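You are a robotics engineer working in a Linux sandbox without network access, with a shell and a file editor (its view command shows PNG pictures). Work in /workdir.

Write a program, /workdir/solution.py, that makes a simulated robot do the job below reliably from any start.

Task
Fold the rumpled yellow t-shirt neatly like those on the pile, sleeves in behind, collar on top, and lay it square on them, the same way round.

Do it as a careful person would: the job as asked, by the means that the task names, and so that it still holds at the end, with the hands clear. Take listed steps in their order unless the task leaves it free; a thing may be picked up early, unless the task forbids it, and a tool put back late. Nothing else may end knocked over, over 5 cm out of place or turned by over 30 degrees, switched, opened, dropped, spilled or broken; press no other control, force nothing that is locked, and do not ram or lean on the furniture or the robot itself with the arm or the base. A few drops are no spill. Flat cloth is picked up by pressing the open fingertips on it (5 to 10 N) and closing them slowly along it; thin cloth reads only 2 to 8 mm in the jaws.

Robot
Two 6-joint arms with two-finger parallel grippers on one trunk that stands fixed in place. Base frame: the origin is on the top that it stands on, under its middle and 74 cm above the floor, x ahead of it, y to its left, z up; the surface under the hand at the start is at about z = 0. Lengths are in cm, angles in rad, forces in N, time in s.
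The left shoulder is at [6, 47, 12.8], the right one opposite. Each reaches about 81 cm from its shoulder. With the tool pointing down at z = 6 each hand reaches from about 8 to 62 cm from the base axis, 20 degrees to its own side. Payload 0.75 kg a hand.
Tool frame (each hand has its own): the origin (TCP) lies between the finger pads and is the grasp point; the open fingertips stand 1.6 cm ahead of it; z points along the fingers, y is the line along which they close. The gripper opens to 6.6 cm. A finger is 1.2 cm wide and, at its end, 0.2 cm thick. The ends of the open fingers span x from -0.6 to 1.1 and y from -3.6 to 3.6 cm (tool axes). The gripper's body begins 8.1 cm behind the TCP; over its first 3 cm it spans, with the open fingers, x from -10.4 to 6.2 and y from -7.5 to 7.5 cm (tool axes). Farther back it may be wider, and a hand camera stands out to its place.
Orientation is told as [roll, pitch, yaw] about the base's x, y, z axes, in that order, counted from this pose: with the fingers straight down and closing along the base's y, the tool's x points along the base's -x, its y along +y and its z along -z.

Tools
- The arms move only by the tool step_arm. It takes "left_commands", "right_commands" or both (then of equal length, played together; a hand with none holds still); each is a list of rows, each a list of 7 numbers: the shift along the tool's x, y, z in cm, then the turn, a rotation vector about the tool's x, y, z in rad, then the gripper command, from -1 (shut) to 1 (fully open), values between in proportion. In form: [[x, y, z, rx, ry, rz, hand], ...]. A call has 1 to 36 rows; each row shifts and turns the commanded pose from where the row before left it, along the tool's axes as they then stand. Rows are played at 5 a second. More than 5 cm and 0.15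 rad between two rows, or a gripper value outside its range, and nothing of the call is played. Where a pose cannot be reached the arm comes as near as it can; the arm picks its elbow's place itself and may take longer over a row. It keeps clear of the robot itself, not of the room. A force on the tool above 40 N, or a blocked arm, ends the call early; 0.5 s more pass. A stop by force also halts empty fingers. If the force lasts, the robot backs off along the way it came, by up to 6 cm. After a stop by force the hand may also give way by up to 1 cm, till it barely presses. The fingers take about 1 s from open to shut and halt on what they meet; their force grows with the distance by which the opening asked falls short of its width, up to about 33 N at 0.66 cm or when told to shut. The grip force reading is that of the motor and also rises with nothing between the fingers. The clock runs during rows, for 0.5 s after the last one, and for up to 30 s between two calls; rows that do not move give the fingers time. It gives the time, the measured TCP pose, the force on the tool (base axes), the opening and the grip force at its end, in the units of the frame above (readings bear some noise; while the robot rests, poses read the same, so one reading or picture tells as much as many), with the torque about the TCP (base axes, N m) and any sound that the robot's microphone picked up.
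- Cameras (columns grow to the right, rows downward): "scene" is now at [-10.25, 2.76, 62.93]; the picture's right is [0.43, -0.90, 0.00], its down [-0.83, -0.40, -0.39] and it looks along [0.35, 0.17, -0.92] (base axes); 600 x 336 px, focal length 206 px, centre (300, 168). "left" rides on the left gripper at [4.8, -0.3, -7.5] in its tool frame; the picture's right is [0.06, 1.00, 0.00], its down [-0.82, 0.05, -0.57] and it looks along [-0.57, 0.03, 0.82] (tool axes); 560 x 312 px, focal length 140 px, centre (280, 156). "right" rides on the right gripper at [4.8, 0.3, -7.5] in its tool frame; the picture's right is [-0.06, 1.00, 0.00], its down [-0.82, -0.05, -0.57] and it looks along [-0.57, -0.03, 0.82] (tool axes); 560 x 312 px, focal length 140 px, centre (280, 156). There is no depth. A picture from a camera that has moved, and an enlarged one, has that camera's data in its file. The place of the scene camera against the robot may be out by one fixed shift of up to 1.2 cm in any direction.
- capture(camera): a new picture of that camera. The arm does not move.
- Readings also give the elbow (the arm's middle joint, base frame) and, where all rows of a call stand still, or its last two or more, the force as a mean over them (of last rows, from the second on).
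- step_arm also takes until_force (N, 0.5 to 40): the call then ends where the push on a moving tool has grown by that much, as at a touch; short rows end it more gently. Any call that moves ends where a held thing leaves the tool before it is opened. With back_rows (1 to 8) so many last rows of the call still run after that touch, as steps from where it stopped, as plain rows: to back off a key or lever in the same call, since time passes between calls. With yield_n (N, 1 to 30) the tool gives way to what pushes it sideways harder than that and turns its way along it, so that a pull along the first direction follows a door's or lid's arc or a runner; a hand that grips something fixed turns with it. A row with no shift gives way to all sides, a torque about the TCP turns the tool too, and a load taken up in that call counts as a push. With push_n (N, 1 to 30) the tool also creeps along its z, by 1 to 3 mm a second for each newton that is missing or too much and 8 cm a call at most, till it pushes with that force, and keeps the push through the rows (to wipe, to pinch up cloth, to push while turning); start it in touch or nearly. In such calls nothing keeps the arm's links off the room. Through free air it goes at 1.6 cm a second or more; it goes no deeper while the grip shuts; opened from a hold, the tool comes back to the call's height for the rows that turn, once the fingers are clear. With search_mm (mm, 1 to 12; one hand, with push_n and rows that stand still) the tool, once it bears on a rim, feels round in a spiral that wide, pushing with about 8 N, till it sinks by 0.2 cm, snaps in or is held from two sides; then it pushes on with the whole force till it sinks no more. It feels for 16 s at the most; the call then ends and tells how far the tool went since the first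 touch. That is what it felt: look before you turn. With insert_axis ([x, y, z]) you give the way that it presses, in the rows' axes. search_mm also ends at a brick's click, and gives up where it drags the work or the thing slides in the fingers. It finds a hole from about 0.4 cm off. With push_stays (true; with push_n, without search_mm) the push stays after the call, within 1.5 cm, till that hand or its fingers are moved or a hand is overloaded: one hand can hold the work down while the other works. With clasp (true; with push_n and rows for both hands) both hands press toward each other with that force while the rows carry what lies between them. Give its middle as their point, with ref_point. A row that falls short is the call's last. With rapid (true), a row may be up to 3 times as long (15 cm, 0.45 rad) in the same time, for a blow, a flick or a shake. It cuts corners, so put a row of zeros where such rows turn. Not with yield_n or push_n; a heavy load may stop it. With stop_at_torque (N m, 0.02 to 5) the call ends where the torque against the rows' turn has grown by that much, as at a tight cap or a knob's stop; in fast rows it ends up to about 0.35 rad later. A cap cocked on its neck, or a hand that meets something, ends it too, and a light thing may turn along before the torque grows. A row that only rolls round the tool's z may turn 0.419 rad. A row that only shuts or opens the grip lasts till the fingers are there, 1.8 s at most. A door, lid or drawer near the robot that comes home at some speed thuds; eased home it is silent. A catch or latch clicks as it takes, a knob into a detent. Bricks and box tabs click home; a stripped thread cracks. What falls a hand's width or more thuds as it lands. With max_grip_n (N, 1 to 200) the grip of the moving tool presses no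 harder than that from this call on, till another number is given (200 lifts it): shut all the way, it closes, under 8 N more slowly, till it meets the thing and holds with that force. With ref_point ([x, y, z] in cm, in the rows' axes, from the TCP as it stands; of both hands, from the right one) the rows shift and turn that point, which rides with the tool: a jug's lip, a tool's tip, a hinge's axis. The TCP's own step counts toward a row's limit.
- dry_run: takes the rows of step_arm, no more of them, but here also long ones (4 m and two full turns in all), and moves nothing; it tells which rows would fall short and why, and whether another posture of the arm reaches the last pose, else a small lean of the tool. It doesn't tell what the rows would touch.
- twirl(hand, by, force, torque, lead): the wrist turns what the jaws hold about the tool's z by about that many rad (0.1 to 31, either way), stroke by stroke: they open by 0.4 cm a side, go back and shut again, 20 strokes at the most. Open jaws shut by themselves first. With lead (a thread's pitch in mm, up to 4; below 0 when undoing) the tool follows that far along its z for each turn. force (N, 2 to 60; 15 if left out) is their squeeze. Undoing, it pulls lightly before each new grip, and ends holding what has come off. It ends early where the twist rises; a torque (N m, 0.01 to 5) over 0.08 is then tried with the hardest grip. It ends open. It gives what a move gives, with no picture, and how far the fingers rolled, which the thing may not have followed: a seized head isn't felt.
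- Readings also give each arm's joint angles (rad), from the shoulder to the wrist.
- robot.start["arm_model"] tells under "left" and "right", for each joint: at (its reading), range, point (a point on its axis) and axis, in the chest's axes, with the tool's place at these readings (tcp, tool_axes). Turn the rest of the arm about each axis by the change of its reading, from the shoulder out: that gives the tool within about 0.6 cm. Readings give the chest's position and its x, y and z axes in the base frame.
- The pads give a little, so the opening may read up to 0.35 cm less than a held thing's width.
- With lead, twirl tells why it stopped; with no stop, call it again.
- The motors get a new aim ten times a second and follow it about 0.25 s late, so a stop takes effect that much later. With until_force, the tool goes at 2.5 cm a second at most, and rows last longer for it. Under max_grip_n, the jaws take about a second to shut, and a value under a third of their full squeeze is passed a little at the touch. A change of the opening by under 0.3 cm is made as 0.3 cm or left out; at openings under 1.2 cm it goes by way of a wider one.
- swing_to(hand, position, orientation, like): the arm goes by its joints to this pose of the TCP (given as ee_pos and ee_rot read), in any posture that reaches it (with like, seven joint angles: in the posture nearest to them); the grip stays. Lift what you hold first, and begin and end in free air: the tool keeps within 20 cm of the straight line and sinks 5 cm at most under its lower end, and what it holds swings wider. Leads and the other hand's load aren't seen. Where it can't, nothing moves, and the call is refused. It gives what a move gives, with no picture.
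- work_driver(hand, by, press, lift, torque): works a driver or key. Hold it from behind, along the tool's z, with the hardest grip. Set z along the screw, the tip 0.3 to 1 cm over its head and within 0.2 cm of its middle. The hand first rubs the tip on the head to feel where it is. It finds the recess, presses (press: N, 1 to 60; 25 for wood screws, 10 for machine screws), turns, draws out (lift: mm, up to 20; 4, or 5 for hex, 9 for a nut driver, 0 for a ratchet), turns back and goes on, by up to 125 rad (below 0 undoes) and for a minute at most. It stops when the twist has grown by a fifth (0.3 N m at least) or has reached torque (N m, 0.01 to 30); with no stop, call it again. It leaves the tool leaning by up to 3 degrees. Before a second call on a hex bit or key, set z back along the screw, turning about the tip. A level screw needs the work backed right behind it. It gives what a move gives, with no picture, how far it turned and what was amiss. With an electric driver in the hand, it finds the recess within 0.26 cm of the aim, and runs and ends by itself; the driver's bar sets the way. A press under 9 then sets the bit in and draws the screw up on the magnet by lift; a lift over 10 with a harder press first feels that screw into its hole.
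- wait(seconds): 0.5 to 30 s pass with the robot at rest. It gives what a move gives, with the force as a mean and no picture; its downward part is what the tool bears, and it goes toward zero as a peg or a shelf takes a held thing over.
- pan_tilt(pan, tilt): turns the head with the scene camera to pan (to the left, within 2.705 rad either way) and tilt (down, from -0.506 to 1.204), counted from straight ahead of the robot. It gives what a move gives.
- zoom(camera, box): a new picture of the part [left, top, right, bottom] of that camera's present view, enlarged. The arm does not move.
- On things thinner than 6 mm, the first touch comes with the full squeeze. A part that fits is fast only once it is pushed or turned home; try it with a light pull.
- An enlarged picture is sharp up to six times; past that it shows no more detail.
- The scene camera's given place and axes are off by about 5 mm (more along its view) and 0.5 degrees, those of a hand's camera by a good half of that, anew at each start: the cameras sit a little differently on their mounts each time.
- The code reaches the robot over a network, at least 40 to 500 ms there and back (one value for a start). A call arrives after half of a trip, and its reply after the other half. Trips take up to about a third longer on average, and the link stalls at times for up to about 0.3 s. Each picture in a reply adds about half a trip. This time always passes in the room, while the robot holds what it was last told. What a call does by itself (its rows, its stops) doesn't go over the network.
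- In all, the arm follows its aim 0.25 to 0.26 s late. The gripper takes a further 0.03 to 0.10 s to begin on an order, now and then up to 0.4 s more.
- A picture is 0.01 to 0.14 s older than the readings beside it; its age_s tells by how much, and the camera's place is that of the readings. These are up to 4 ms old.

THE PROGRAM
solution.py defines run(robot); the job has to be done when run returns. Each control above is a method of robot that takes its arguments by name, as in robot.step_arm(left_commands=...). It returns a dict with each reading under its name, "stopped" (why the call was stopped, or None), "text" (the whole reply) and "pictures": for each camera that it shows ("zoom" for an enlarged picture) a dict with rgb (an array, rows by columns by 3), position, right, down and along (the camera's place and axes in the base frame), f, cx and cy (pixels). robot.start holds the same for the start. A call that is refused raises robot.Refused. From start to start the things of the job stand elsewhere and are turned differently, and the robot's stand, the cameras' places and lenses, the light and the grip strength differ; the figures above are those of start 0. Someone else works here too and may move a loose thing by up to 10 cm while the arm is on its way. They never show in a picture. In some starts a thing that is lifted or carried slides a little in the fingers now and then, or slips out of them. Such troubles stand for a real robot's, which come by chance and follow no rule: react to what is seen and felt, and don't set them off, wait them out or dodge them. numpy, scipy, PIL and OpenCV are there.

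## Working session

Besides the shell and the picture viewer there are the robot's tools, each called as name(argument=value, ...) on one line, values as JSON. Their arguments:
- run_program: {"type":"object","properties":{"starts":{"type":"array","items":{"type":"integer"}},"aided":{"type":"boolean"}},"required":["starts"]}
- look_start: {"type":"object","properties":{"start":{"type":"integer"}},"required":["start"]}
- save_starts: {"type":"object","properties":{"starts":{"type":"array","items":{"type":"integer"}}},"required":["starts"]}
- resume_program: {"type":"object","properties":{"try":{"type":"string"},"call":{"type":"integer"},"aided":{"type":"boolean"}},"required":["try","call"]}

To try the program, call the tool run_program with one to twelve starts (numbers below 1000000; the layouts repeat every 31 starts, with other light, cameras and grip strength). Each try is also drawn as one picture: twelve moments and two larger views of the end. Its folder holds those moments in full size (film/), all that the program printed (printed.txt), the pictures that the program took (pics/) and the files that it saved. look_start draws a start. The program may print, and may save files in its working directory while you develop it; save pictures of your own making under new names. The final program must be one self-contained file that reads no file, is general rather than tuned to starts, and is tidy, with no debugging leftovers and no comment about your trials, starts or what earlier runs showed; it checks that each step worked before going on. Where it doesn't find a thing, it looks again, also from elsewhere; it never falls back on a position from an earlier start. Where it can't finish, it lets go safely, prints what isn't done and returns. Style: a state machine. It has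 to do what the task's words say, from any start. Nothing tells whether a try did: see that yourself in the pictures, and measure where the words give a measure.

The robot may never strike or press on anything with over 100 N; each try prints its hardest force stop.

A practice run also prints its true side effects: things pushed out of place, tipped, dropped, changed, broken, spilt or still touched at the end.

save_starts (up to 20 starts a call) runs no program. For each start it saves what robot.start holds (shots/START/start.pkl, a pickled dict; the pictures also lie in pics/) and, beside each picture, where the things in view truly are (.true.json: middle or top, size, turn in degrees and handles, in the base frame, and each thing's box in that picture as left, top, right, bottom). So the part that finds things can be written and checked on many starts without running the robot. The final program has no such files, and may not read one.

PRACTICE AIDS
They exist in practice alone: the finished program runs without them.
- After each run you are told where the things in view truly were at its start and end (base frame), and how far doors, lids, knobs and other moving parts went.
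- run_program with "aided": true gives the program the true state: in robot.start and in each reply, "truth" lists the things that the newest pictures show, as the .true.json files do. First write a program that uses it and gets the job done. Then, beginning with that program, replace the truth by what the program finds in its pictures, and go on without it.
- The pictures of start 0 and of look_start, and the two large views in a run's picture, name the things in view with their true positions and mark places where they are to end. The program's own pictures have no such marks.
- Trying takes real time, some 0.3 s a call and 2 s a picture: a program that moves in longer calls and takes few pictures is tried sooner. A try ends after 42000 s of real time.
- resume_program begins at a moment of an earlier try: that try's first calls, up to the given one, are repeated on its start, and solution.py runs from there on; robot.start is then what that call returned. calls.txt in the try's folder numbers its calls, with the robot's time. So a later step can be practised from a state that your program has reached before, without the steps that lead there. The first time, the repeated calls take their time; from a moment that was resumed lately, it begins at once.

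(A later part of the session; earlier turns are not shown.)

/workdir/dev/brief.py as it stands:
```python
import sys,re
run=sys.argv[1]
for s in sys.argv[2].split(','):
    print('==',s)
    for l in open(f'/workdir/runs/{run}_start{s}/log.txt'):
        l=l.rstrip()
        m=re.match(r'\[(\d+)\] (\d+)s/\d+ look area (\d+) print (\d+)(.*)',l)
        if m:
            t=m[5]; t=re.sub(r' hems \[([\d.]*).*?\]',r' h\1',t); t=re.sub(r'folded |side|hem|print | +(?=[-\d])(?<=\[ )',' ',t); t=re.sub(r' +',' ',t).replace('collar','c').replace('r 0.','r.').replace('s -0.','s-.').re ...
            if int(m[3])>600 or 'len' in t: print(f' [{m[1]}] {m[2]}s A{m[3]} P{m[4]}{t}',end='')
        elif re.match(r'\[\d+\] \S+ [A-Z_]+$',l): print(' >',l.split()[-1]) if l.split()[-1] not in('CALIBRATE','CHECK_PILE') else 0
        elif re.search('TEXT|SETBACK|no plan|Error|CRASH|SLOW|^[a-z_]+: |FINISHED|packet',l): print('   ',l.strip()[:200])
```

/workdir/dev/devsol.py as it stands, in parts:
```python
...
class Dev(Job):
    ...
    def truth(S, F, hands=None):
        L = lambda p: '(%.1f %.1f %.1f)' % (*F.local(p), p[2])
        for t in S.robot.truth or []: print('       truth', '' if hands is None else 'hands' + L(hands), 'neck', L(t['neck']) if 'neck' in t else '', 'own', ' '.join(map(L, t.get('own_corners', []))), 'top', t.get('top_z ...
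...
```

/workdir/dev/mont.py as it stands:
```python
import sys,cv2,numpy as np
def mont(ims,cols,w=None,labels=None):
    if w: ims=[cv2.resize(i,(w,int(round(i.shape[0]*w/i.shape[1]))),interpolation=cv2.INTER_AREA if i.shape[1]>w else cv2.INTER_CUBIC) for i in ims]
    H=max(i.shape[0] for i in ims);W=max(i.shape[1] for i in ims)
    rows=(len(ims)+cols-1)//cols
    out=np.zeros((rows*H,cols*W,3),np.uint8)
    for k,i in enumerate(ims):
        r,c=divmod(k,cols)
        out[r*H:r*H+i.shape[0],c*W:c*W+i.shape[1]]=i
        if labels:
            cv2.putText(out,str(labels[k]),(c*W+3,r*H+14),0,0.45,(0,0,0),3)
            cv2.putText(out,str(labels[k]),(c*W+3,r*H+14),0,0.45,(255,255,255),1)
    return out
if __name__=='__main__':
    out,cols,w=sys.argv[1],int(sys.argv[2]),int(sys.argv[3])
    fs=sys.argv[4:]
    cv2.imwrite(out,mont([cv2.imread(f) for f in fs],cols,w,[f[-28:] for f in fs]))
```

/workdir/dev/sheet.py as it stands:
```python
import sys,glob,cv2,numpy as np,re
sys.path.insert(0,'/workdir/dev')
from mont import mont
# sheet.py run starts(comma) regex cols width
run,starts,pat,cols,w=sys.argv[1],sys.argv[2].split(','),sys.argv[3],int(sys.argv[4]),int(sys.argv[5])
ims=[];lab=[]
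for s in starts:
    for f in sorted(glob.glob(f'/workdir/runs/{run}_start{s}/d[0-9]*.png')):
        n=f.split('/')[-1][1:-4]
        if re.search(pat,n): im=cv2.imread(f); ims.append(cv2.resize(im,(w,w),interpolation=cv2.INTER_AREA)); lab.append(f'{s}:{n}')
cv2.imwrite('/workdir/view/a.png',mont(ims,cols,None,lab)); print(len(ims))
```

View /workdir/view/a.png

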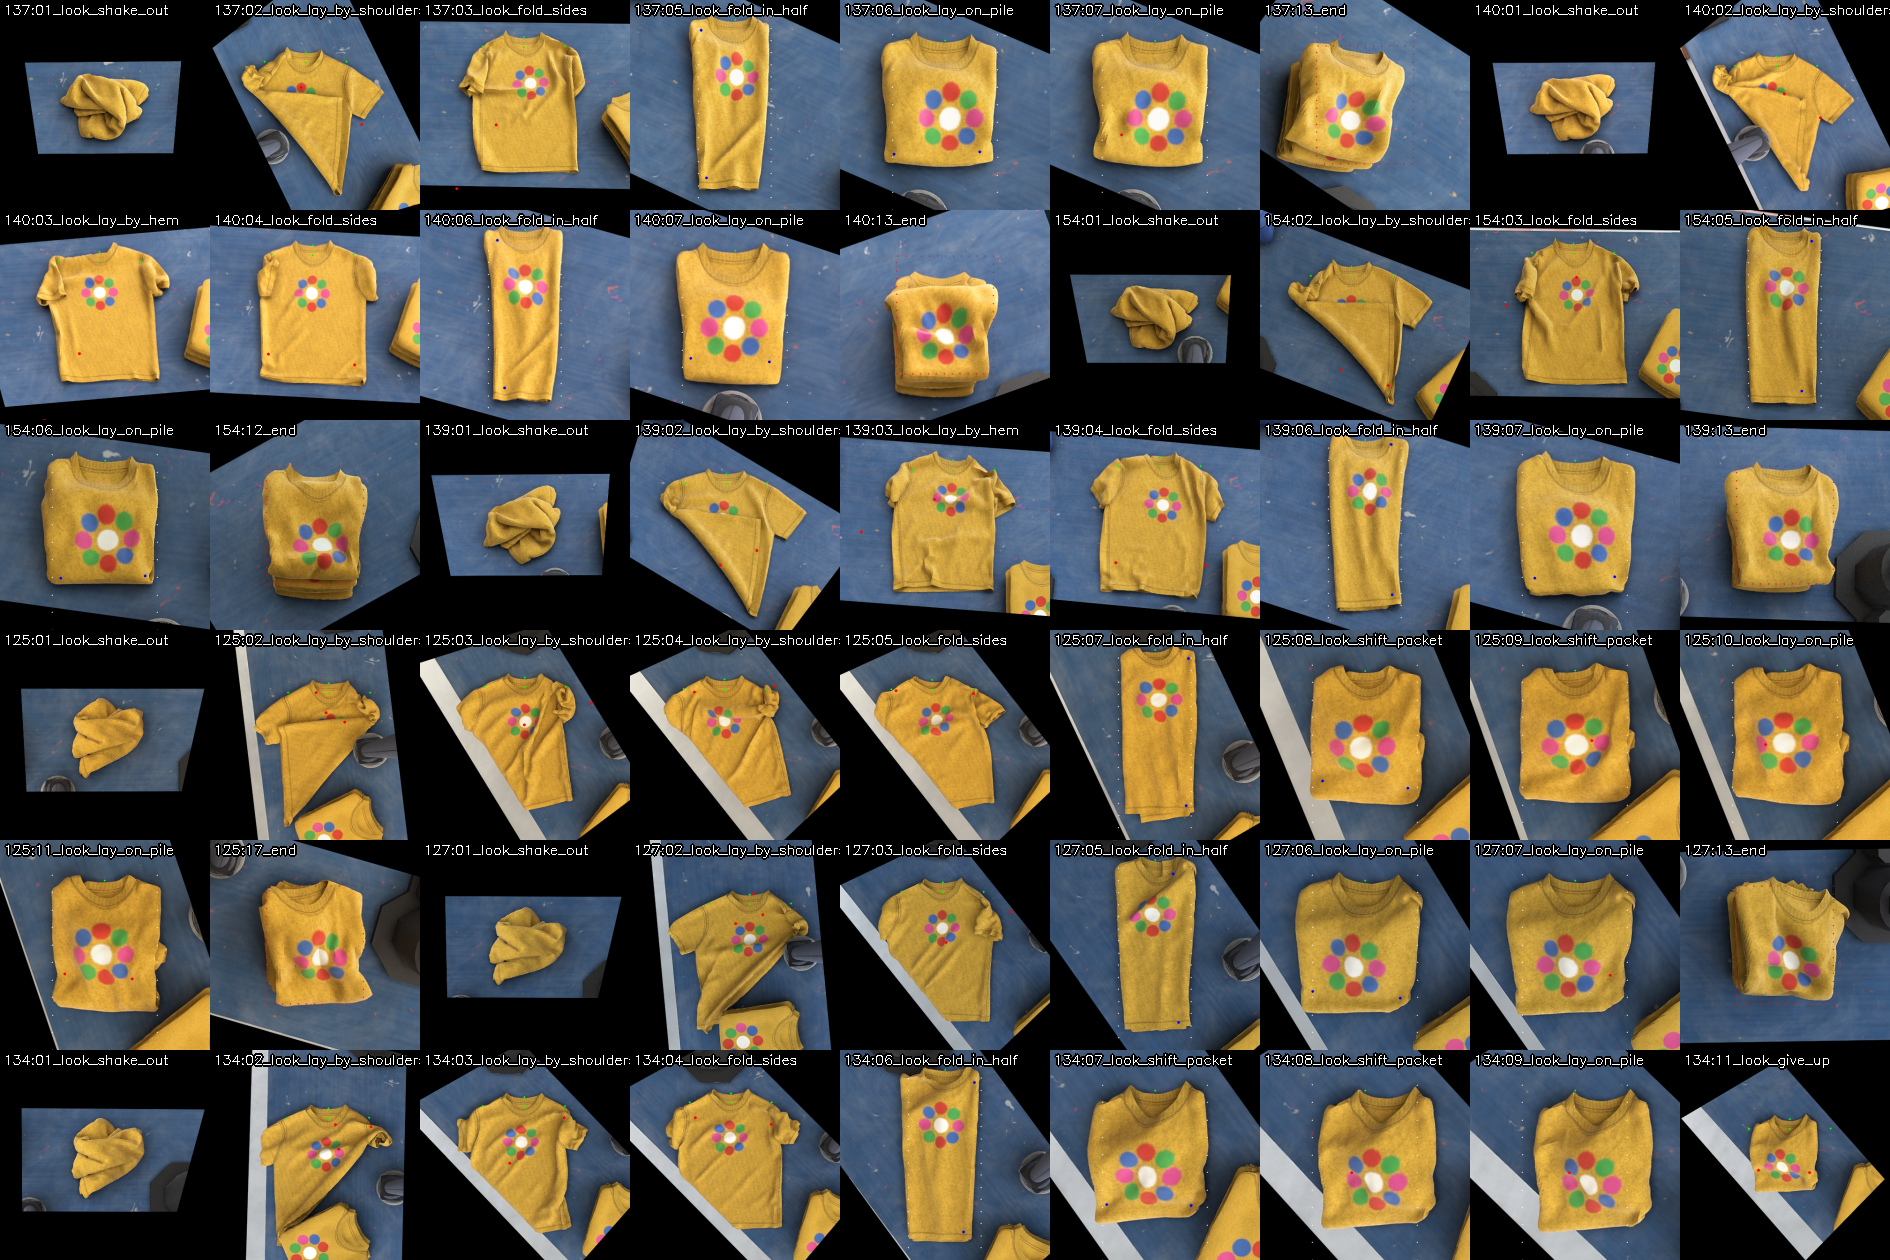

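```bash
cd /workdir; for s in 137 140; do echo == $s; awk '/LAY_ON_PILE$/{f=1} f' runs/032_start$s/log.txt | cut -c1-300; done; python - <<'E'
import json
for s in (137,134):
  last=None
  for l in open(f'/workdir/runs/032_start{s}/truth.txt'):
    n,j=l.split(' ',1); t=[(x.get('middle') or x.get('position'),x.get('turned') or x.get('turn_deg') or x.get('turn')) for x in json.loads(j) if x['name'].startswith('folded')]
    if t!=last: print(s,n,t)
    last=t
E
```

```text
== 137
[83] 172s/3982 LAY_ON_PILE
   plan [0.0, 4.0, 10.0, 20.0] 24.0 droop 0.65 [] {'l': ['sw0/0', '41/-30/-6', '68/-30/-6', '68/-15/-12'], 'r': ['sw-12/0', '41/-30/-6', '41/-15/-0', '32/-0/-6']} 1.4s
     press l r=41 tilt=32 z5.0 F4>z3.6 F4>z1.1 F3>z1.1 F20>z1.1 F10>z0.8 F6>z0.8 F6 e[-0.2  0.4] W0.37 23s
   packet State.LAY_ON_PILE stay 0.0 {'left': (1.8, array([-3.,  0.])), 'right': (1.8, array([3., 0.]))}
[99] 204s/4701 look area 399 print 65 | len 21.4 top 1.1 hem(r 0.17 s -0.05) side-1(10.7..9.6 r 0.35 b 0.9) side1(9.0..7.8 r 0.12 b 0.3) print [  0.9 -13.2] wr 1
       truth  neck (-0.8 0.4 0.2) own (-2.0 -8.9 0.4) (-2.4 -9.4 0.1) (-5.8 -6.3 0.6) (0.0 -7.0 2.7) top 4.0 open 0.29 corners (8.9 -0.7 0.7) (-10.0 -0.9 0.8) (-10.6 -20.0 2.2) (7.9 -20.6 1.3)
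[99] 204s/4701 LAY_ON_PILE
   plan [0.0, 4.0, 10.0, 20.0] 19.6 droop 0.42 [] {'l': ['sw0/0', '41/-30/-6', '68/-30/-6', '68/-15/-12'], 'r': ['sw0/0', '41/-15/-6', '41/-15/-0', '32/0/-6']} 1.4s
     press l r=41 tilt=32 z5.2 F2>z3.7 F4>z1.1 F9>z1.1 F11>z0.8 F4>z0.7 F6 e[-0.4  0.1] W0.71 18s
     press r r=48 tilt=32 z5.6 F3>z4.0 F3>z1.1 F5>z0.9 F14>z0.9 F11>z0.5 F4>z0.3 F6 e[ 0.1 -0.4] W0.78 16s
     carry [118] 242s/6289 l [19.5 10.2 23.4] lag[-0.2 -0.  -0.8] w0.62 q[ 0.9 -0.3  2.1  0.8  0.9 -2.1] | r [22.9  1.3 24. ] lag[-0.5 -0.2 -0.2] w0.68 q[0.9 0.4 1.1 0.8 1.5 0.5]
       truth hands(0.0 0.0 23.7) neck (0.9 5.5 9.9) own (-1.5 3.0 11.9) (1.2 3.7 10.6) (-3.9 3.8 14.3) (1.2 5.6 16.7) top 27.6 open 0.14 
   find_pile err 0.22 shift 0.0
     carry [122] 249s/6612 l [ 31.3 -24.3  25.3] lag[ 0.3 -0.1 -0.9] w0.62 q[ 1.2  0.8  0.8  0.1  0.4 -1.2] | r [ 35.9 -32.2  26. ] lag[-0.3 -0.1 -0.2] w0.68 q[ 0.1  0.2  1.4  0.6  2.1 -0.2]
       truth hands(0.0 0.0 25.6) neck (2.1 6.0 11.4) own (-0.9 3.3 13.3) (2.2 4.3 12.0) (-3.1 4.0 15.4) (1.7 6.0 18.2) top 29.1 open 0.15 
     carry [124] 252s/6702 l [ 29.3 -25.3  18.4] lag[ 0.5 -0.1 -0.9] w0.62 q[ 1.2  0.9  0.7  0.3  0.4 -1.3] | r [ 34.7 -33.2  18.9] lag[0.1 0.  0.3] w0.68 q[ 0.1  0.2  1.6  0.5  1.9 -0.4]
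       truth hands(0.0 0.0 18.7) neck (1.6 7.1 4.8) own (-1.2 3.8 6.6) (2.3 5.0 6.4) (-3.4 4.5 8.7) (1.6 6.1 11.2) top 21.9 open 0.15 
     carry [126] 254s/6771 l [ 24.9 -28.   11.7] lag[ 0.5  0.1 -1.2] w0.62 q[ 1.3  1.   0.7  0.1  0.3 -1.1] | r [ 30.  -35.8  11.2] lag[-0.1  0.3 -0.4] w0.68 q[ 0.1  0.2  1.9  0.5  1.7 -0.6]
       truth hands(0.0 0.0 11.4) neck (1.1 12.6 3.1) own (-1.4 8.6 6.5) (1.8 10.0 6.6) (-3.9 8.8 6.7) (1.2 9.9 9.5) top 14.5 open 0.22 
     costs [ 3. 14.]
     carry [128] 256s/6839 l [ 21.2 -29.7   8.8] lag[ 1.  -0.1 -0.1] w0.62 q[ 1.4  1.   0.8 -1.1  0.2 -0.2] | r [ 26.2 -38.5   8. ] lag[-0.   0.6 -0.1] w0.68 q[-0.  -0.1  2.3  0.4  1.4 -0.9]
       truth hands(0.0 0.0 8.4) neck (1.0 16.5 6.0) own (-1.9 12.3 7.0) (1.7 13.6 7.3) (-4.0 11.1 7.7) (1.6 10.4 9.7) top 11.1 open 0.26 
     laid [129] 256s/6854 l err[0.3 1.1 1.1] w0.62 | r err[0.1 0.2 0.3] w0.68
[131] 261s/6970 CHECK_PILE
       truth  neck (-0.7 11.1 6.1) own (-4.4 7.9 6.9) (-0.7 8.3 7.3) (-6.7 7.1 7.7) (-1.5 5.0 9.6) top 10.4 open 0.27 corners (8.5 7.6 6.8) (-10.1 12.0 6.8) (-14.8 -6.0 7.4) (3.4 -10.4 7.3)
   END pile [28.2, -32.83, 0.58] State.GIVE_UP [0.56, 1.36, 0.04, 0.88, 0.87]
[135] 267s/7002 GIVE_UP
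Not done: the shirt does not lie neatly folded on the pile.
FINISHED [142] 280s/7029 setbacks 0
== 140
[99] 176s/4676 LAY_ON_PILE
   plan [0.0, 4.0, 10.0, 20.0] 36.4 droop 0.27 [] {'l': ['sw0/15', '41/-15/-6', '86/15/12', '59/-0/-6'], 'r': ['sw0/0', '41/-15/-6', '41/-15/-6', '32/-15/-6']} 1.7s
   TEXT 107 stopped in row 7 (left hand): the held thing left the tool; the commanded pose is now the measured one
     press l r=40 tilt=35 z4.9 F3>z3.4 F3>z1.4 F6>z1.4 F16>z1.4 F13>z1.1 F3>z0.9 F2 e[-0.3  0.2] W0.75 16s
     press r r=47 tilt=32 z4.9 F3>z3.4 F2>z1.5 F14>z1.5 F11>z1.3 F7>z1.5 F8 e[ 0.6 -0.3] W0.75 13s
     carry [118] 209s/5937 l [16.2 10.9 23.1] lag[-0.3  0.2 -1.1] w0.72 q[ 1.3 -0.4  2.1 -0.   0.8  1.7] | r [18.8  1.1 23.8] lag[-0.9  0.2 -0.4] w0.52 q[1.  0.3 1.3 0.7 1.4 0.6]
       truth hands(0.0 0.0 23.5) neck (-0.6 4.7 6.9) own (-2.3 1.8 9.9) (2.7 2.1 8.0) (-2.8 2.7 9.0) (2.9 4.2 9.9) top 25.6 open 0.13 
   find_pile err 0.30 shift 0.0
     costs [ 0.  0.  0. 14.]
     carry [123] 216s/6291 l [ 33.2 -26.8  25. ] lag[-0.  -0.1 -1.2] w0.67 q[ 1.1  1.   0.7  1.8  0.3 -0.5] | r [ 29.6 -36.2  26.2] lag[-0.3  0.6  0. ] w0.52 q[-0.2 -0.3  2.   0.8  1.7  0.2]
       truth hands(0.0 0.0 25.6) neck (0.6 3.7 9.0) own (-1.4 1.4 11.6) (4.4 1.2 10.4) (-1.3 2.0 10.6) (3.5 3.4 11.7) top 27.9 open 0.13 
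     costs [8. 3.]
     carry [125] 218s/6370 l [ 31.6 -26.6  18.4] lag[-0.1 -0.2 -1.2] w0.67 q[1.2 0.9 0.7 0.8 0.4 0.3] | r [ 28.5 -36.3  18.6] lag[-0.1  0.4  0.2] w0.52 q[-0.2 -0.3  2.2  0.7  1.5 -0. ]
       truth hands(0.0 0.0 18.5) neck (0.2 5.3 6.4) own (-1.8 0.5 6.6) (3.4 1.3 6.6) (-1.9 2.2 6.3) (3.0 2.6 6.7) top 20.4 open 0.15 
     carry [127] 220s/6474 l [ 27.3 -25.2  11. ] lag[-0.6 -0.2 -2.1] w0.67 q[1.2 0.9 0.8 1.1 0.5 0.2] | r [ 24.7 -35.   12. ] lag[0.1 0.2 0.4] w0.52 q[-0.2 -0.4  2.5  0.8  1.3 -0.2]
       truth hands(0.0 0.0 11.5) neck (0.6 9.6 6.4) own (-1.5 4.8 6.4) (3.8 5.3 6.6) (-1.5 6.6 6.3) (3.4 6.7 6.6) top 13.8 open 0.19 
     carry [129] 222s/6582 l [ 24.2 -23.8   8.2] lag[-0.5 -0.1 -1.6] w0.67 q[1.2 0.9 0.9 0.9 0.6 0.3] | r [ 21.3 -33.4   8.1] lag[0.7 0.3 0.7] w0.52 q[ 0.  -0.5  2.6  0.7  1.1 -0. ]
       truth hands(0.0 0.0 8.1) neck (0.8 13.3 6.4) own (-1.3 8.2 6.4) (4.0 8.9 6.7) (-1.3 10.0 6.3) (3.6 10.3 6.7) top 11.8 open 0.23 
     laid [130] 222s/6594 l err[0.1 0.1 0.5] w0.67 | r err[0.5 0.1 0.4] w0.52
[132] 225s/6719 CHECK_PILE
       truth  neck (-0.8 6.9 6.4) own (-2.8 1.6 6.4) (2.5 2.6 6.6) (-2.9 3.5 6.3) (2.0 3.9 6.7) top 11.5 open 0.24 corners (-10.3 6.5 5.5) (-8.1 -11.5 7.1) (8.1 -11.3 7.5) (9.8 6.6 6.8)
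   END pile [28.44, -31.92, -0.34] State.DONE [0.56, 0.07, 0.55, 0.13, 0.3]
[135] 229s/6727 DONE
The shirt lies folded on the pile.
FINISHED [135] 229s/6727 setbacks 0
137 3 [(None, None), (None, None), (None, None)]
134 3 [(None, None), (None, None), (None, None)]
```

```bash
cd /workdir; python dev/sheet.py 032 137,140,154,139,125,127 'held|end' 6 310
```

```text
36
```

View /workdir/view/a.png

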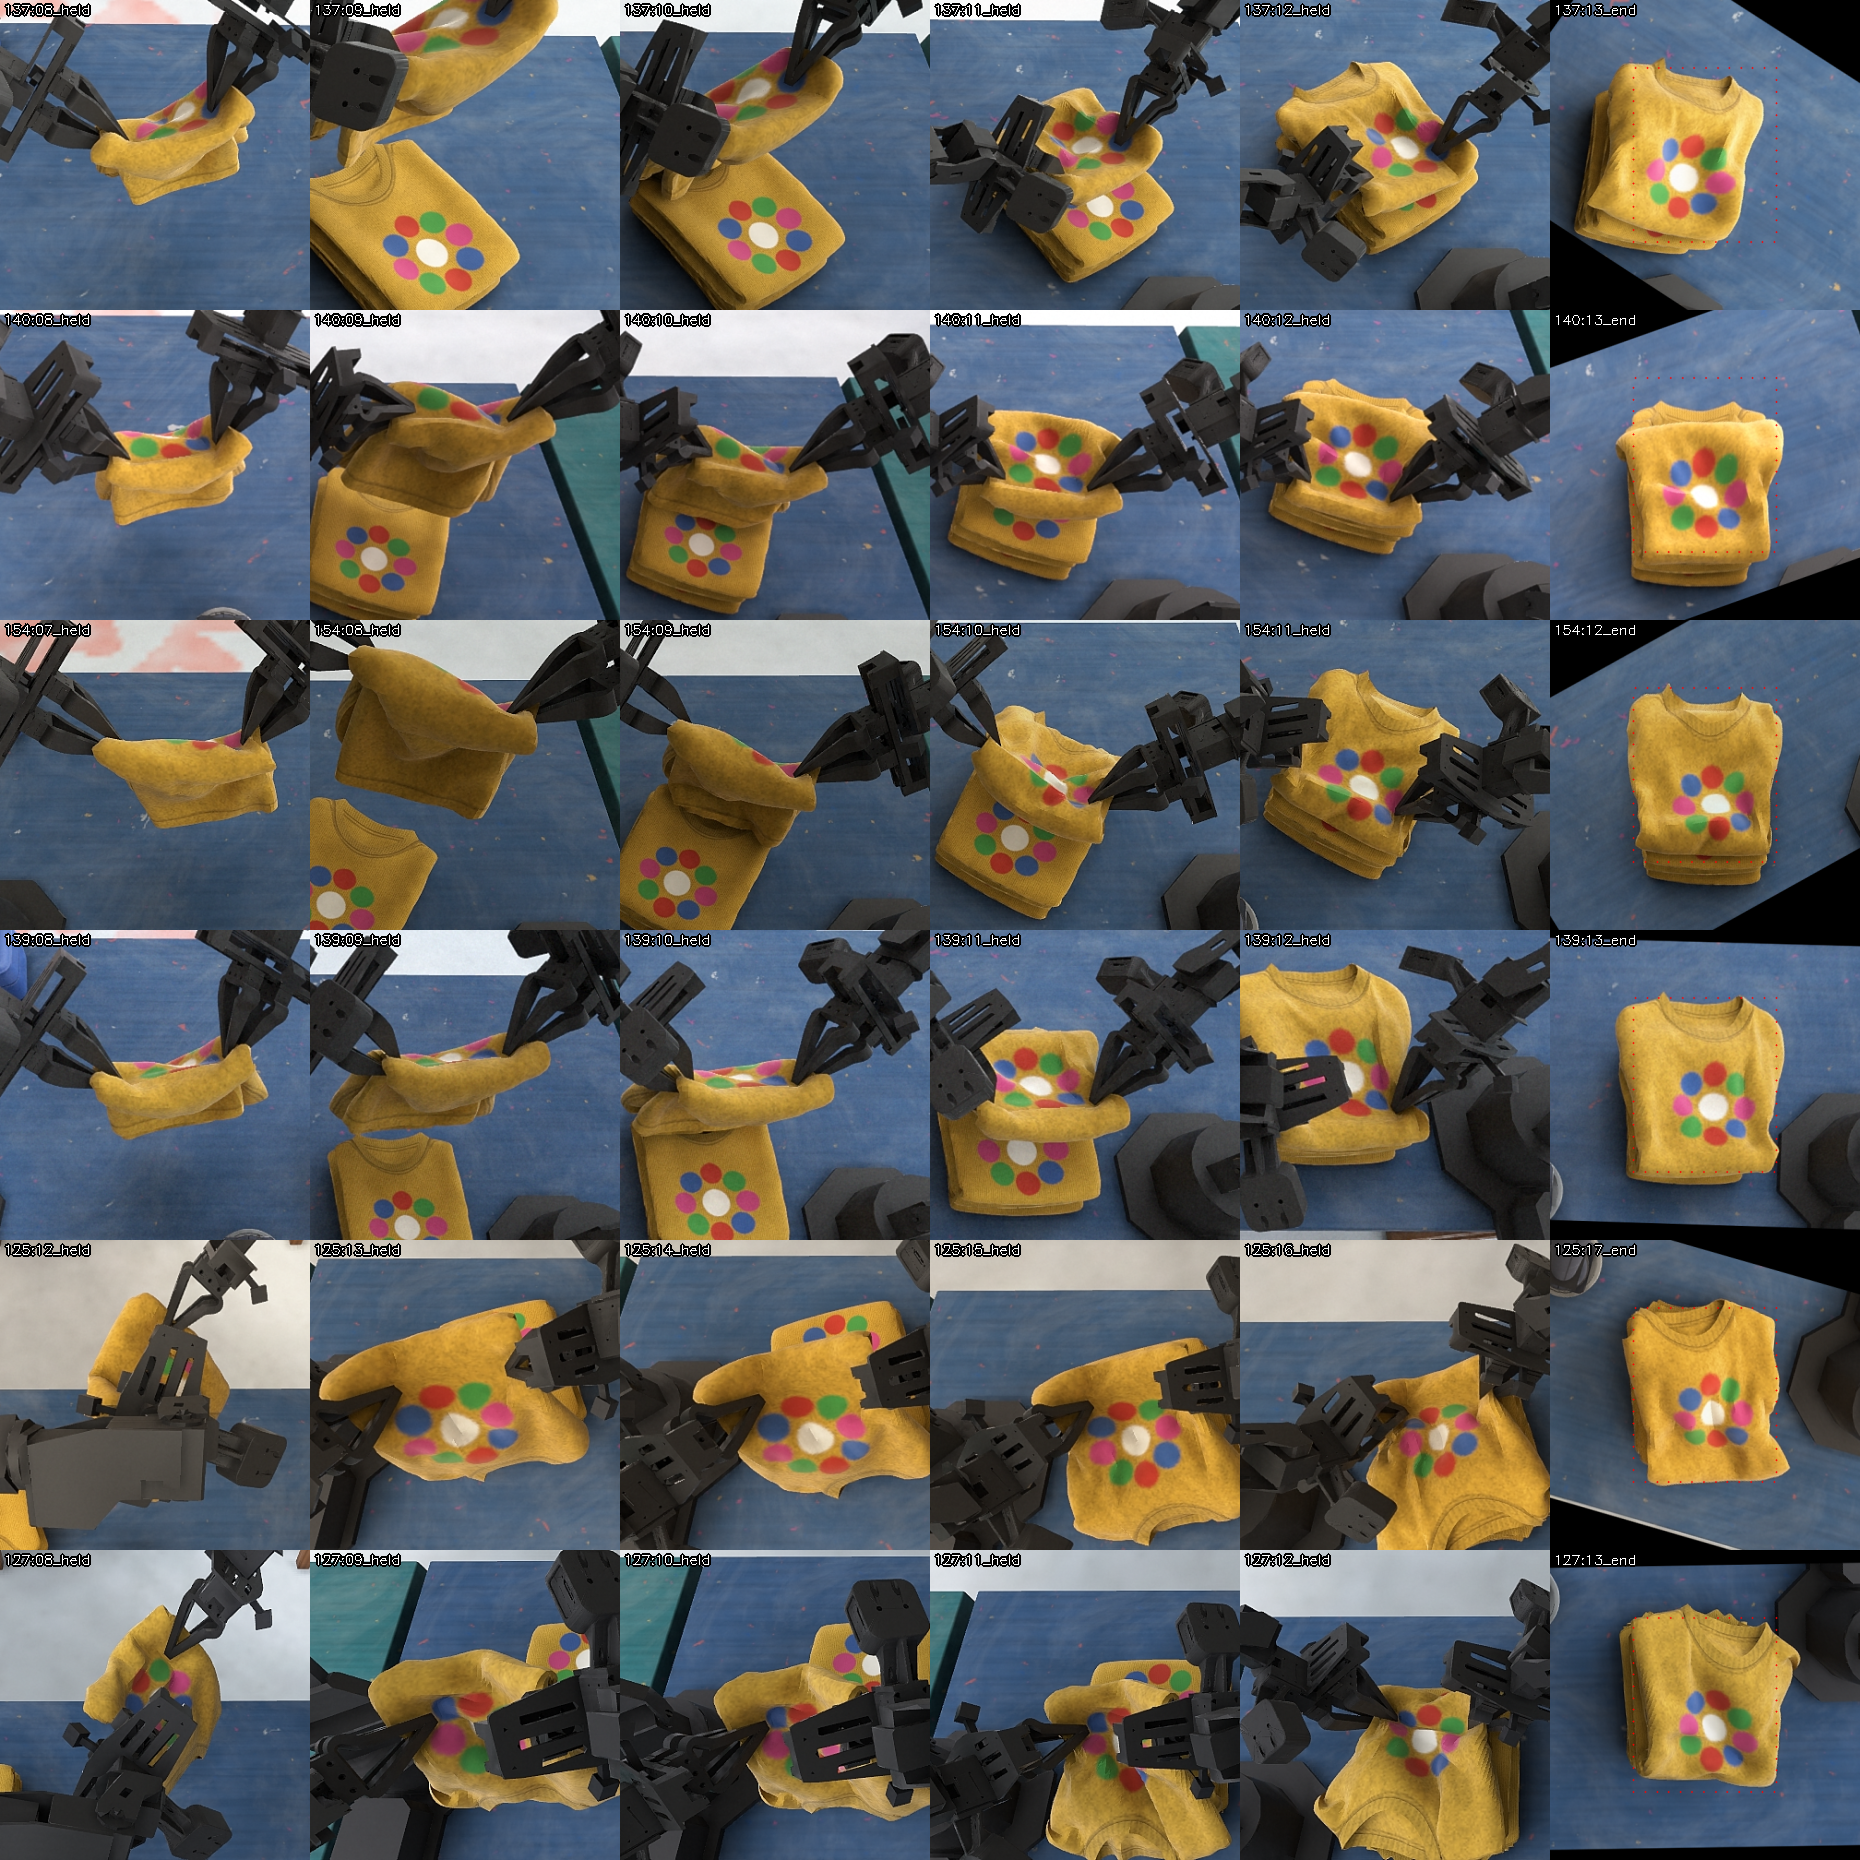

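```bash
cd /workdir; python dev/sheet.py 031 100,123,109 'look|end' 8 230; python dev/brief.py 031 100,123,109 | cut -c1-220
```

```text
27
== 100
 > SHAKE_OUT
 [37] 62s A966 P13 c 0.05 up h15.4 > LAY_BY_SHOULDERS
 [53] 94s A1298 P55 c 0.26 up h1.7 > FOLD_SIDES
 [73] 132s A780 P56 | len 41.5 top 2.0 (r.12 s-.11) -1(10.6..9.7 r.27 b 1.1) 1(8.6..7.7 r.21 b 0.2) [ -1. -12.6] wr 2 > FOLD_IN_HALF
    packet None stay 0.3 {'left': (1.8, array([-3.,  0.])), 'right': (4.5, array([3., 0.]))}
 [87] 159s A445 P45 | len 21.5 top 1.5 (r.12 s.02) -1(13.2..12.0 r.25 b 0.2) 1(8.7..7.5 r.37 b 0.9) [ -1.6 -12.3] wr 1 > LAY_BY_SHOULDERS
 [104] 193s A922 P33 c 0.26 up h21.4 > LAY_BY_SHOULDERS
 [119] 223s A1124 P46 c 0.31 up h1.4 > LAY_BY_HEM
 [134] 254s A1244 P58 c 0.29 up h0.8 > LAY_BY_SHOULDERS
 [156] 296s A1228 P35 c 0.18 up h10.4 > SHAKE_OUT
 [181] 343s A882 P20 c 0.41 none h4.3 > GIVE_UP
    FINISHED [181] 343s/11279 setbacks 0
== 123
 > SHAKE_OUT
 [37] 67s A933 P0 c 0.17 up h3.5 > LAY_BY_SHOULDERS
 [52] 99s A1358 P59 c 0.26 up h4.0 > FOLD_SIDES
 [70] 136s A766 P57 | len 41.9 top 1.7 (r.14 s-.08) -1(11.1..10.4 r.07 b 0.1) 1(7.9..7.2 r.14 b 0.3) [ 0.5 -12.7] wr 1 > FOLD_IN_HALF
    packet State.LAY_ON_PILE stay 0.1 {'left': (1.8, array([-3.,  0.])), 'right': (4.4, array([3. , 2.4]))}
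 [84] 165s A406 P64 | len 20.9 top 1.7 (r.06 s-.03) -1(13.3..12.6 r.25 b 0.5) 1(6.9..6.1 r.14 b 0.3) [ -0.9 -11.8] wr 0 > LAY_ON_PILE
    TEXT 94 stopped in row 2 (left hand): the held thing left the tool; the commanded pose is now the measured one
 > TAKE_OFF_PILE
 [141] 264s A929 P44 c 0.18 up h20.7 > LAY_BY_SHOULDERS
 [168] 317s A1245 P45 c 0.29 up h0.6 > GIVE_UP
    FINISHED [168] 317s/11446 setbacks 0
== 109
 > SHAKE_OUT
 [36] 62s A926 P11 c 0.14 up h12.2 > LAY_BY_SHOULDERS
 [51] 92s A1335 P59 c 0.15 up h0.8 > FOLD_SIDES
 [69] 126s A723 P64 | len 42.6 top 1.2 (r.16 s.04) -1(8.9..7.3 r.54 b 1.4) 1(9.3..7.6 r.15 b 0.2) [ 0.1 -13.1] wr 0 > FOLD_IN_HALF
    packet State.LAY_ON_PILE stay 0.1 {'left': (1.8, array([-3.,  0.])), 'right': (1.8, array([3. , 0.6]))}
 [83] 155s A416 P66 | len 22.8 top 1.3 (r.17 s-.01) -1(9.6..8.1 r.24 b 0.6) 1(10.0..8.5 r.10 b 0.1) [ 0.7 -12.5] wr 0 > LAY_ON_PILE
 > TAKE_OFF_PILE
    no plan [(216.5, 2682.0), (40.3, 121.2)]
    SETBACK [118] 210s/9324 l [32.7 46.9 23.8] w3.98 q[-0.  -0.3  1.8  0.   1.7  1.2] | r [ 32.8 -47.2  24. ] w3.98 q[-0.  -0.3  1.8  0.   1.7  0.9]
    take_off_pile: the hands cannot work there
 > RECOVER
 > TAKE_OFF_PILE
    no plan [(216.4, 2681.5), (40.2, 120.7)]
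    SETBACK [128] 224s/9357 l [32.9 47.  23.6] w3.48 q[ 0.  -0.3  1.8 -0.   1.6  0. ] | r [ 33.  -47.1  23.8] w3.48 q[-0.  -0.3  1.8  0.   1.6  0. ]
    take_off_pile: the hands cannot work there
 > RECOVER
 > TAKE_OFF_PILE
    no plan [(216.4, 2681.5), (40.1, 120.3)]
    SETBACK [138] 235s/9390 l [32.9 47.  23.6] w3.48 q[ 0.  -0.3  1.8  0.   1.6  0. ] | r [ 32.9 -47.1  23.7] w3.48 q[-0.  -0.3  1.8  0.   1.7  0. ]
    take_off_pile: the hands cannot work there
 > RECOVER
 > GIVE_UP
    FINISHED [148] 247s/9419 setbacks 3
```

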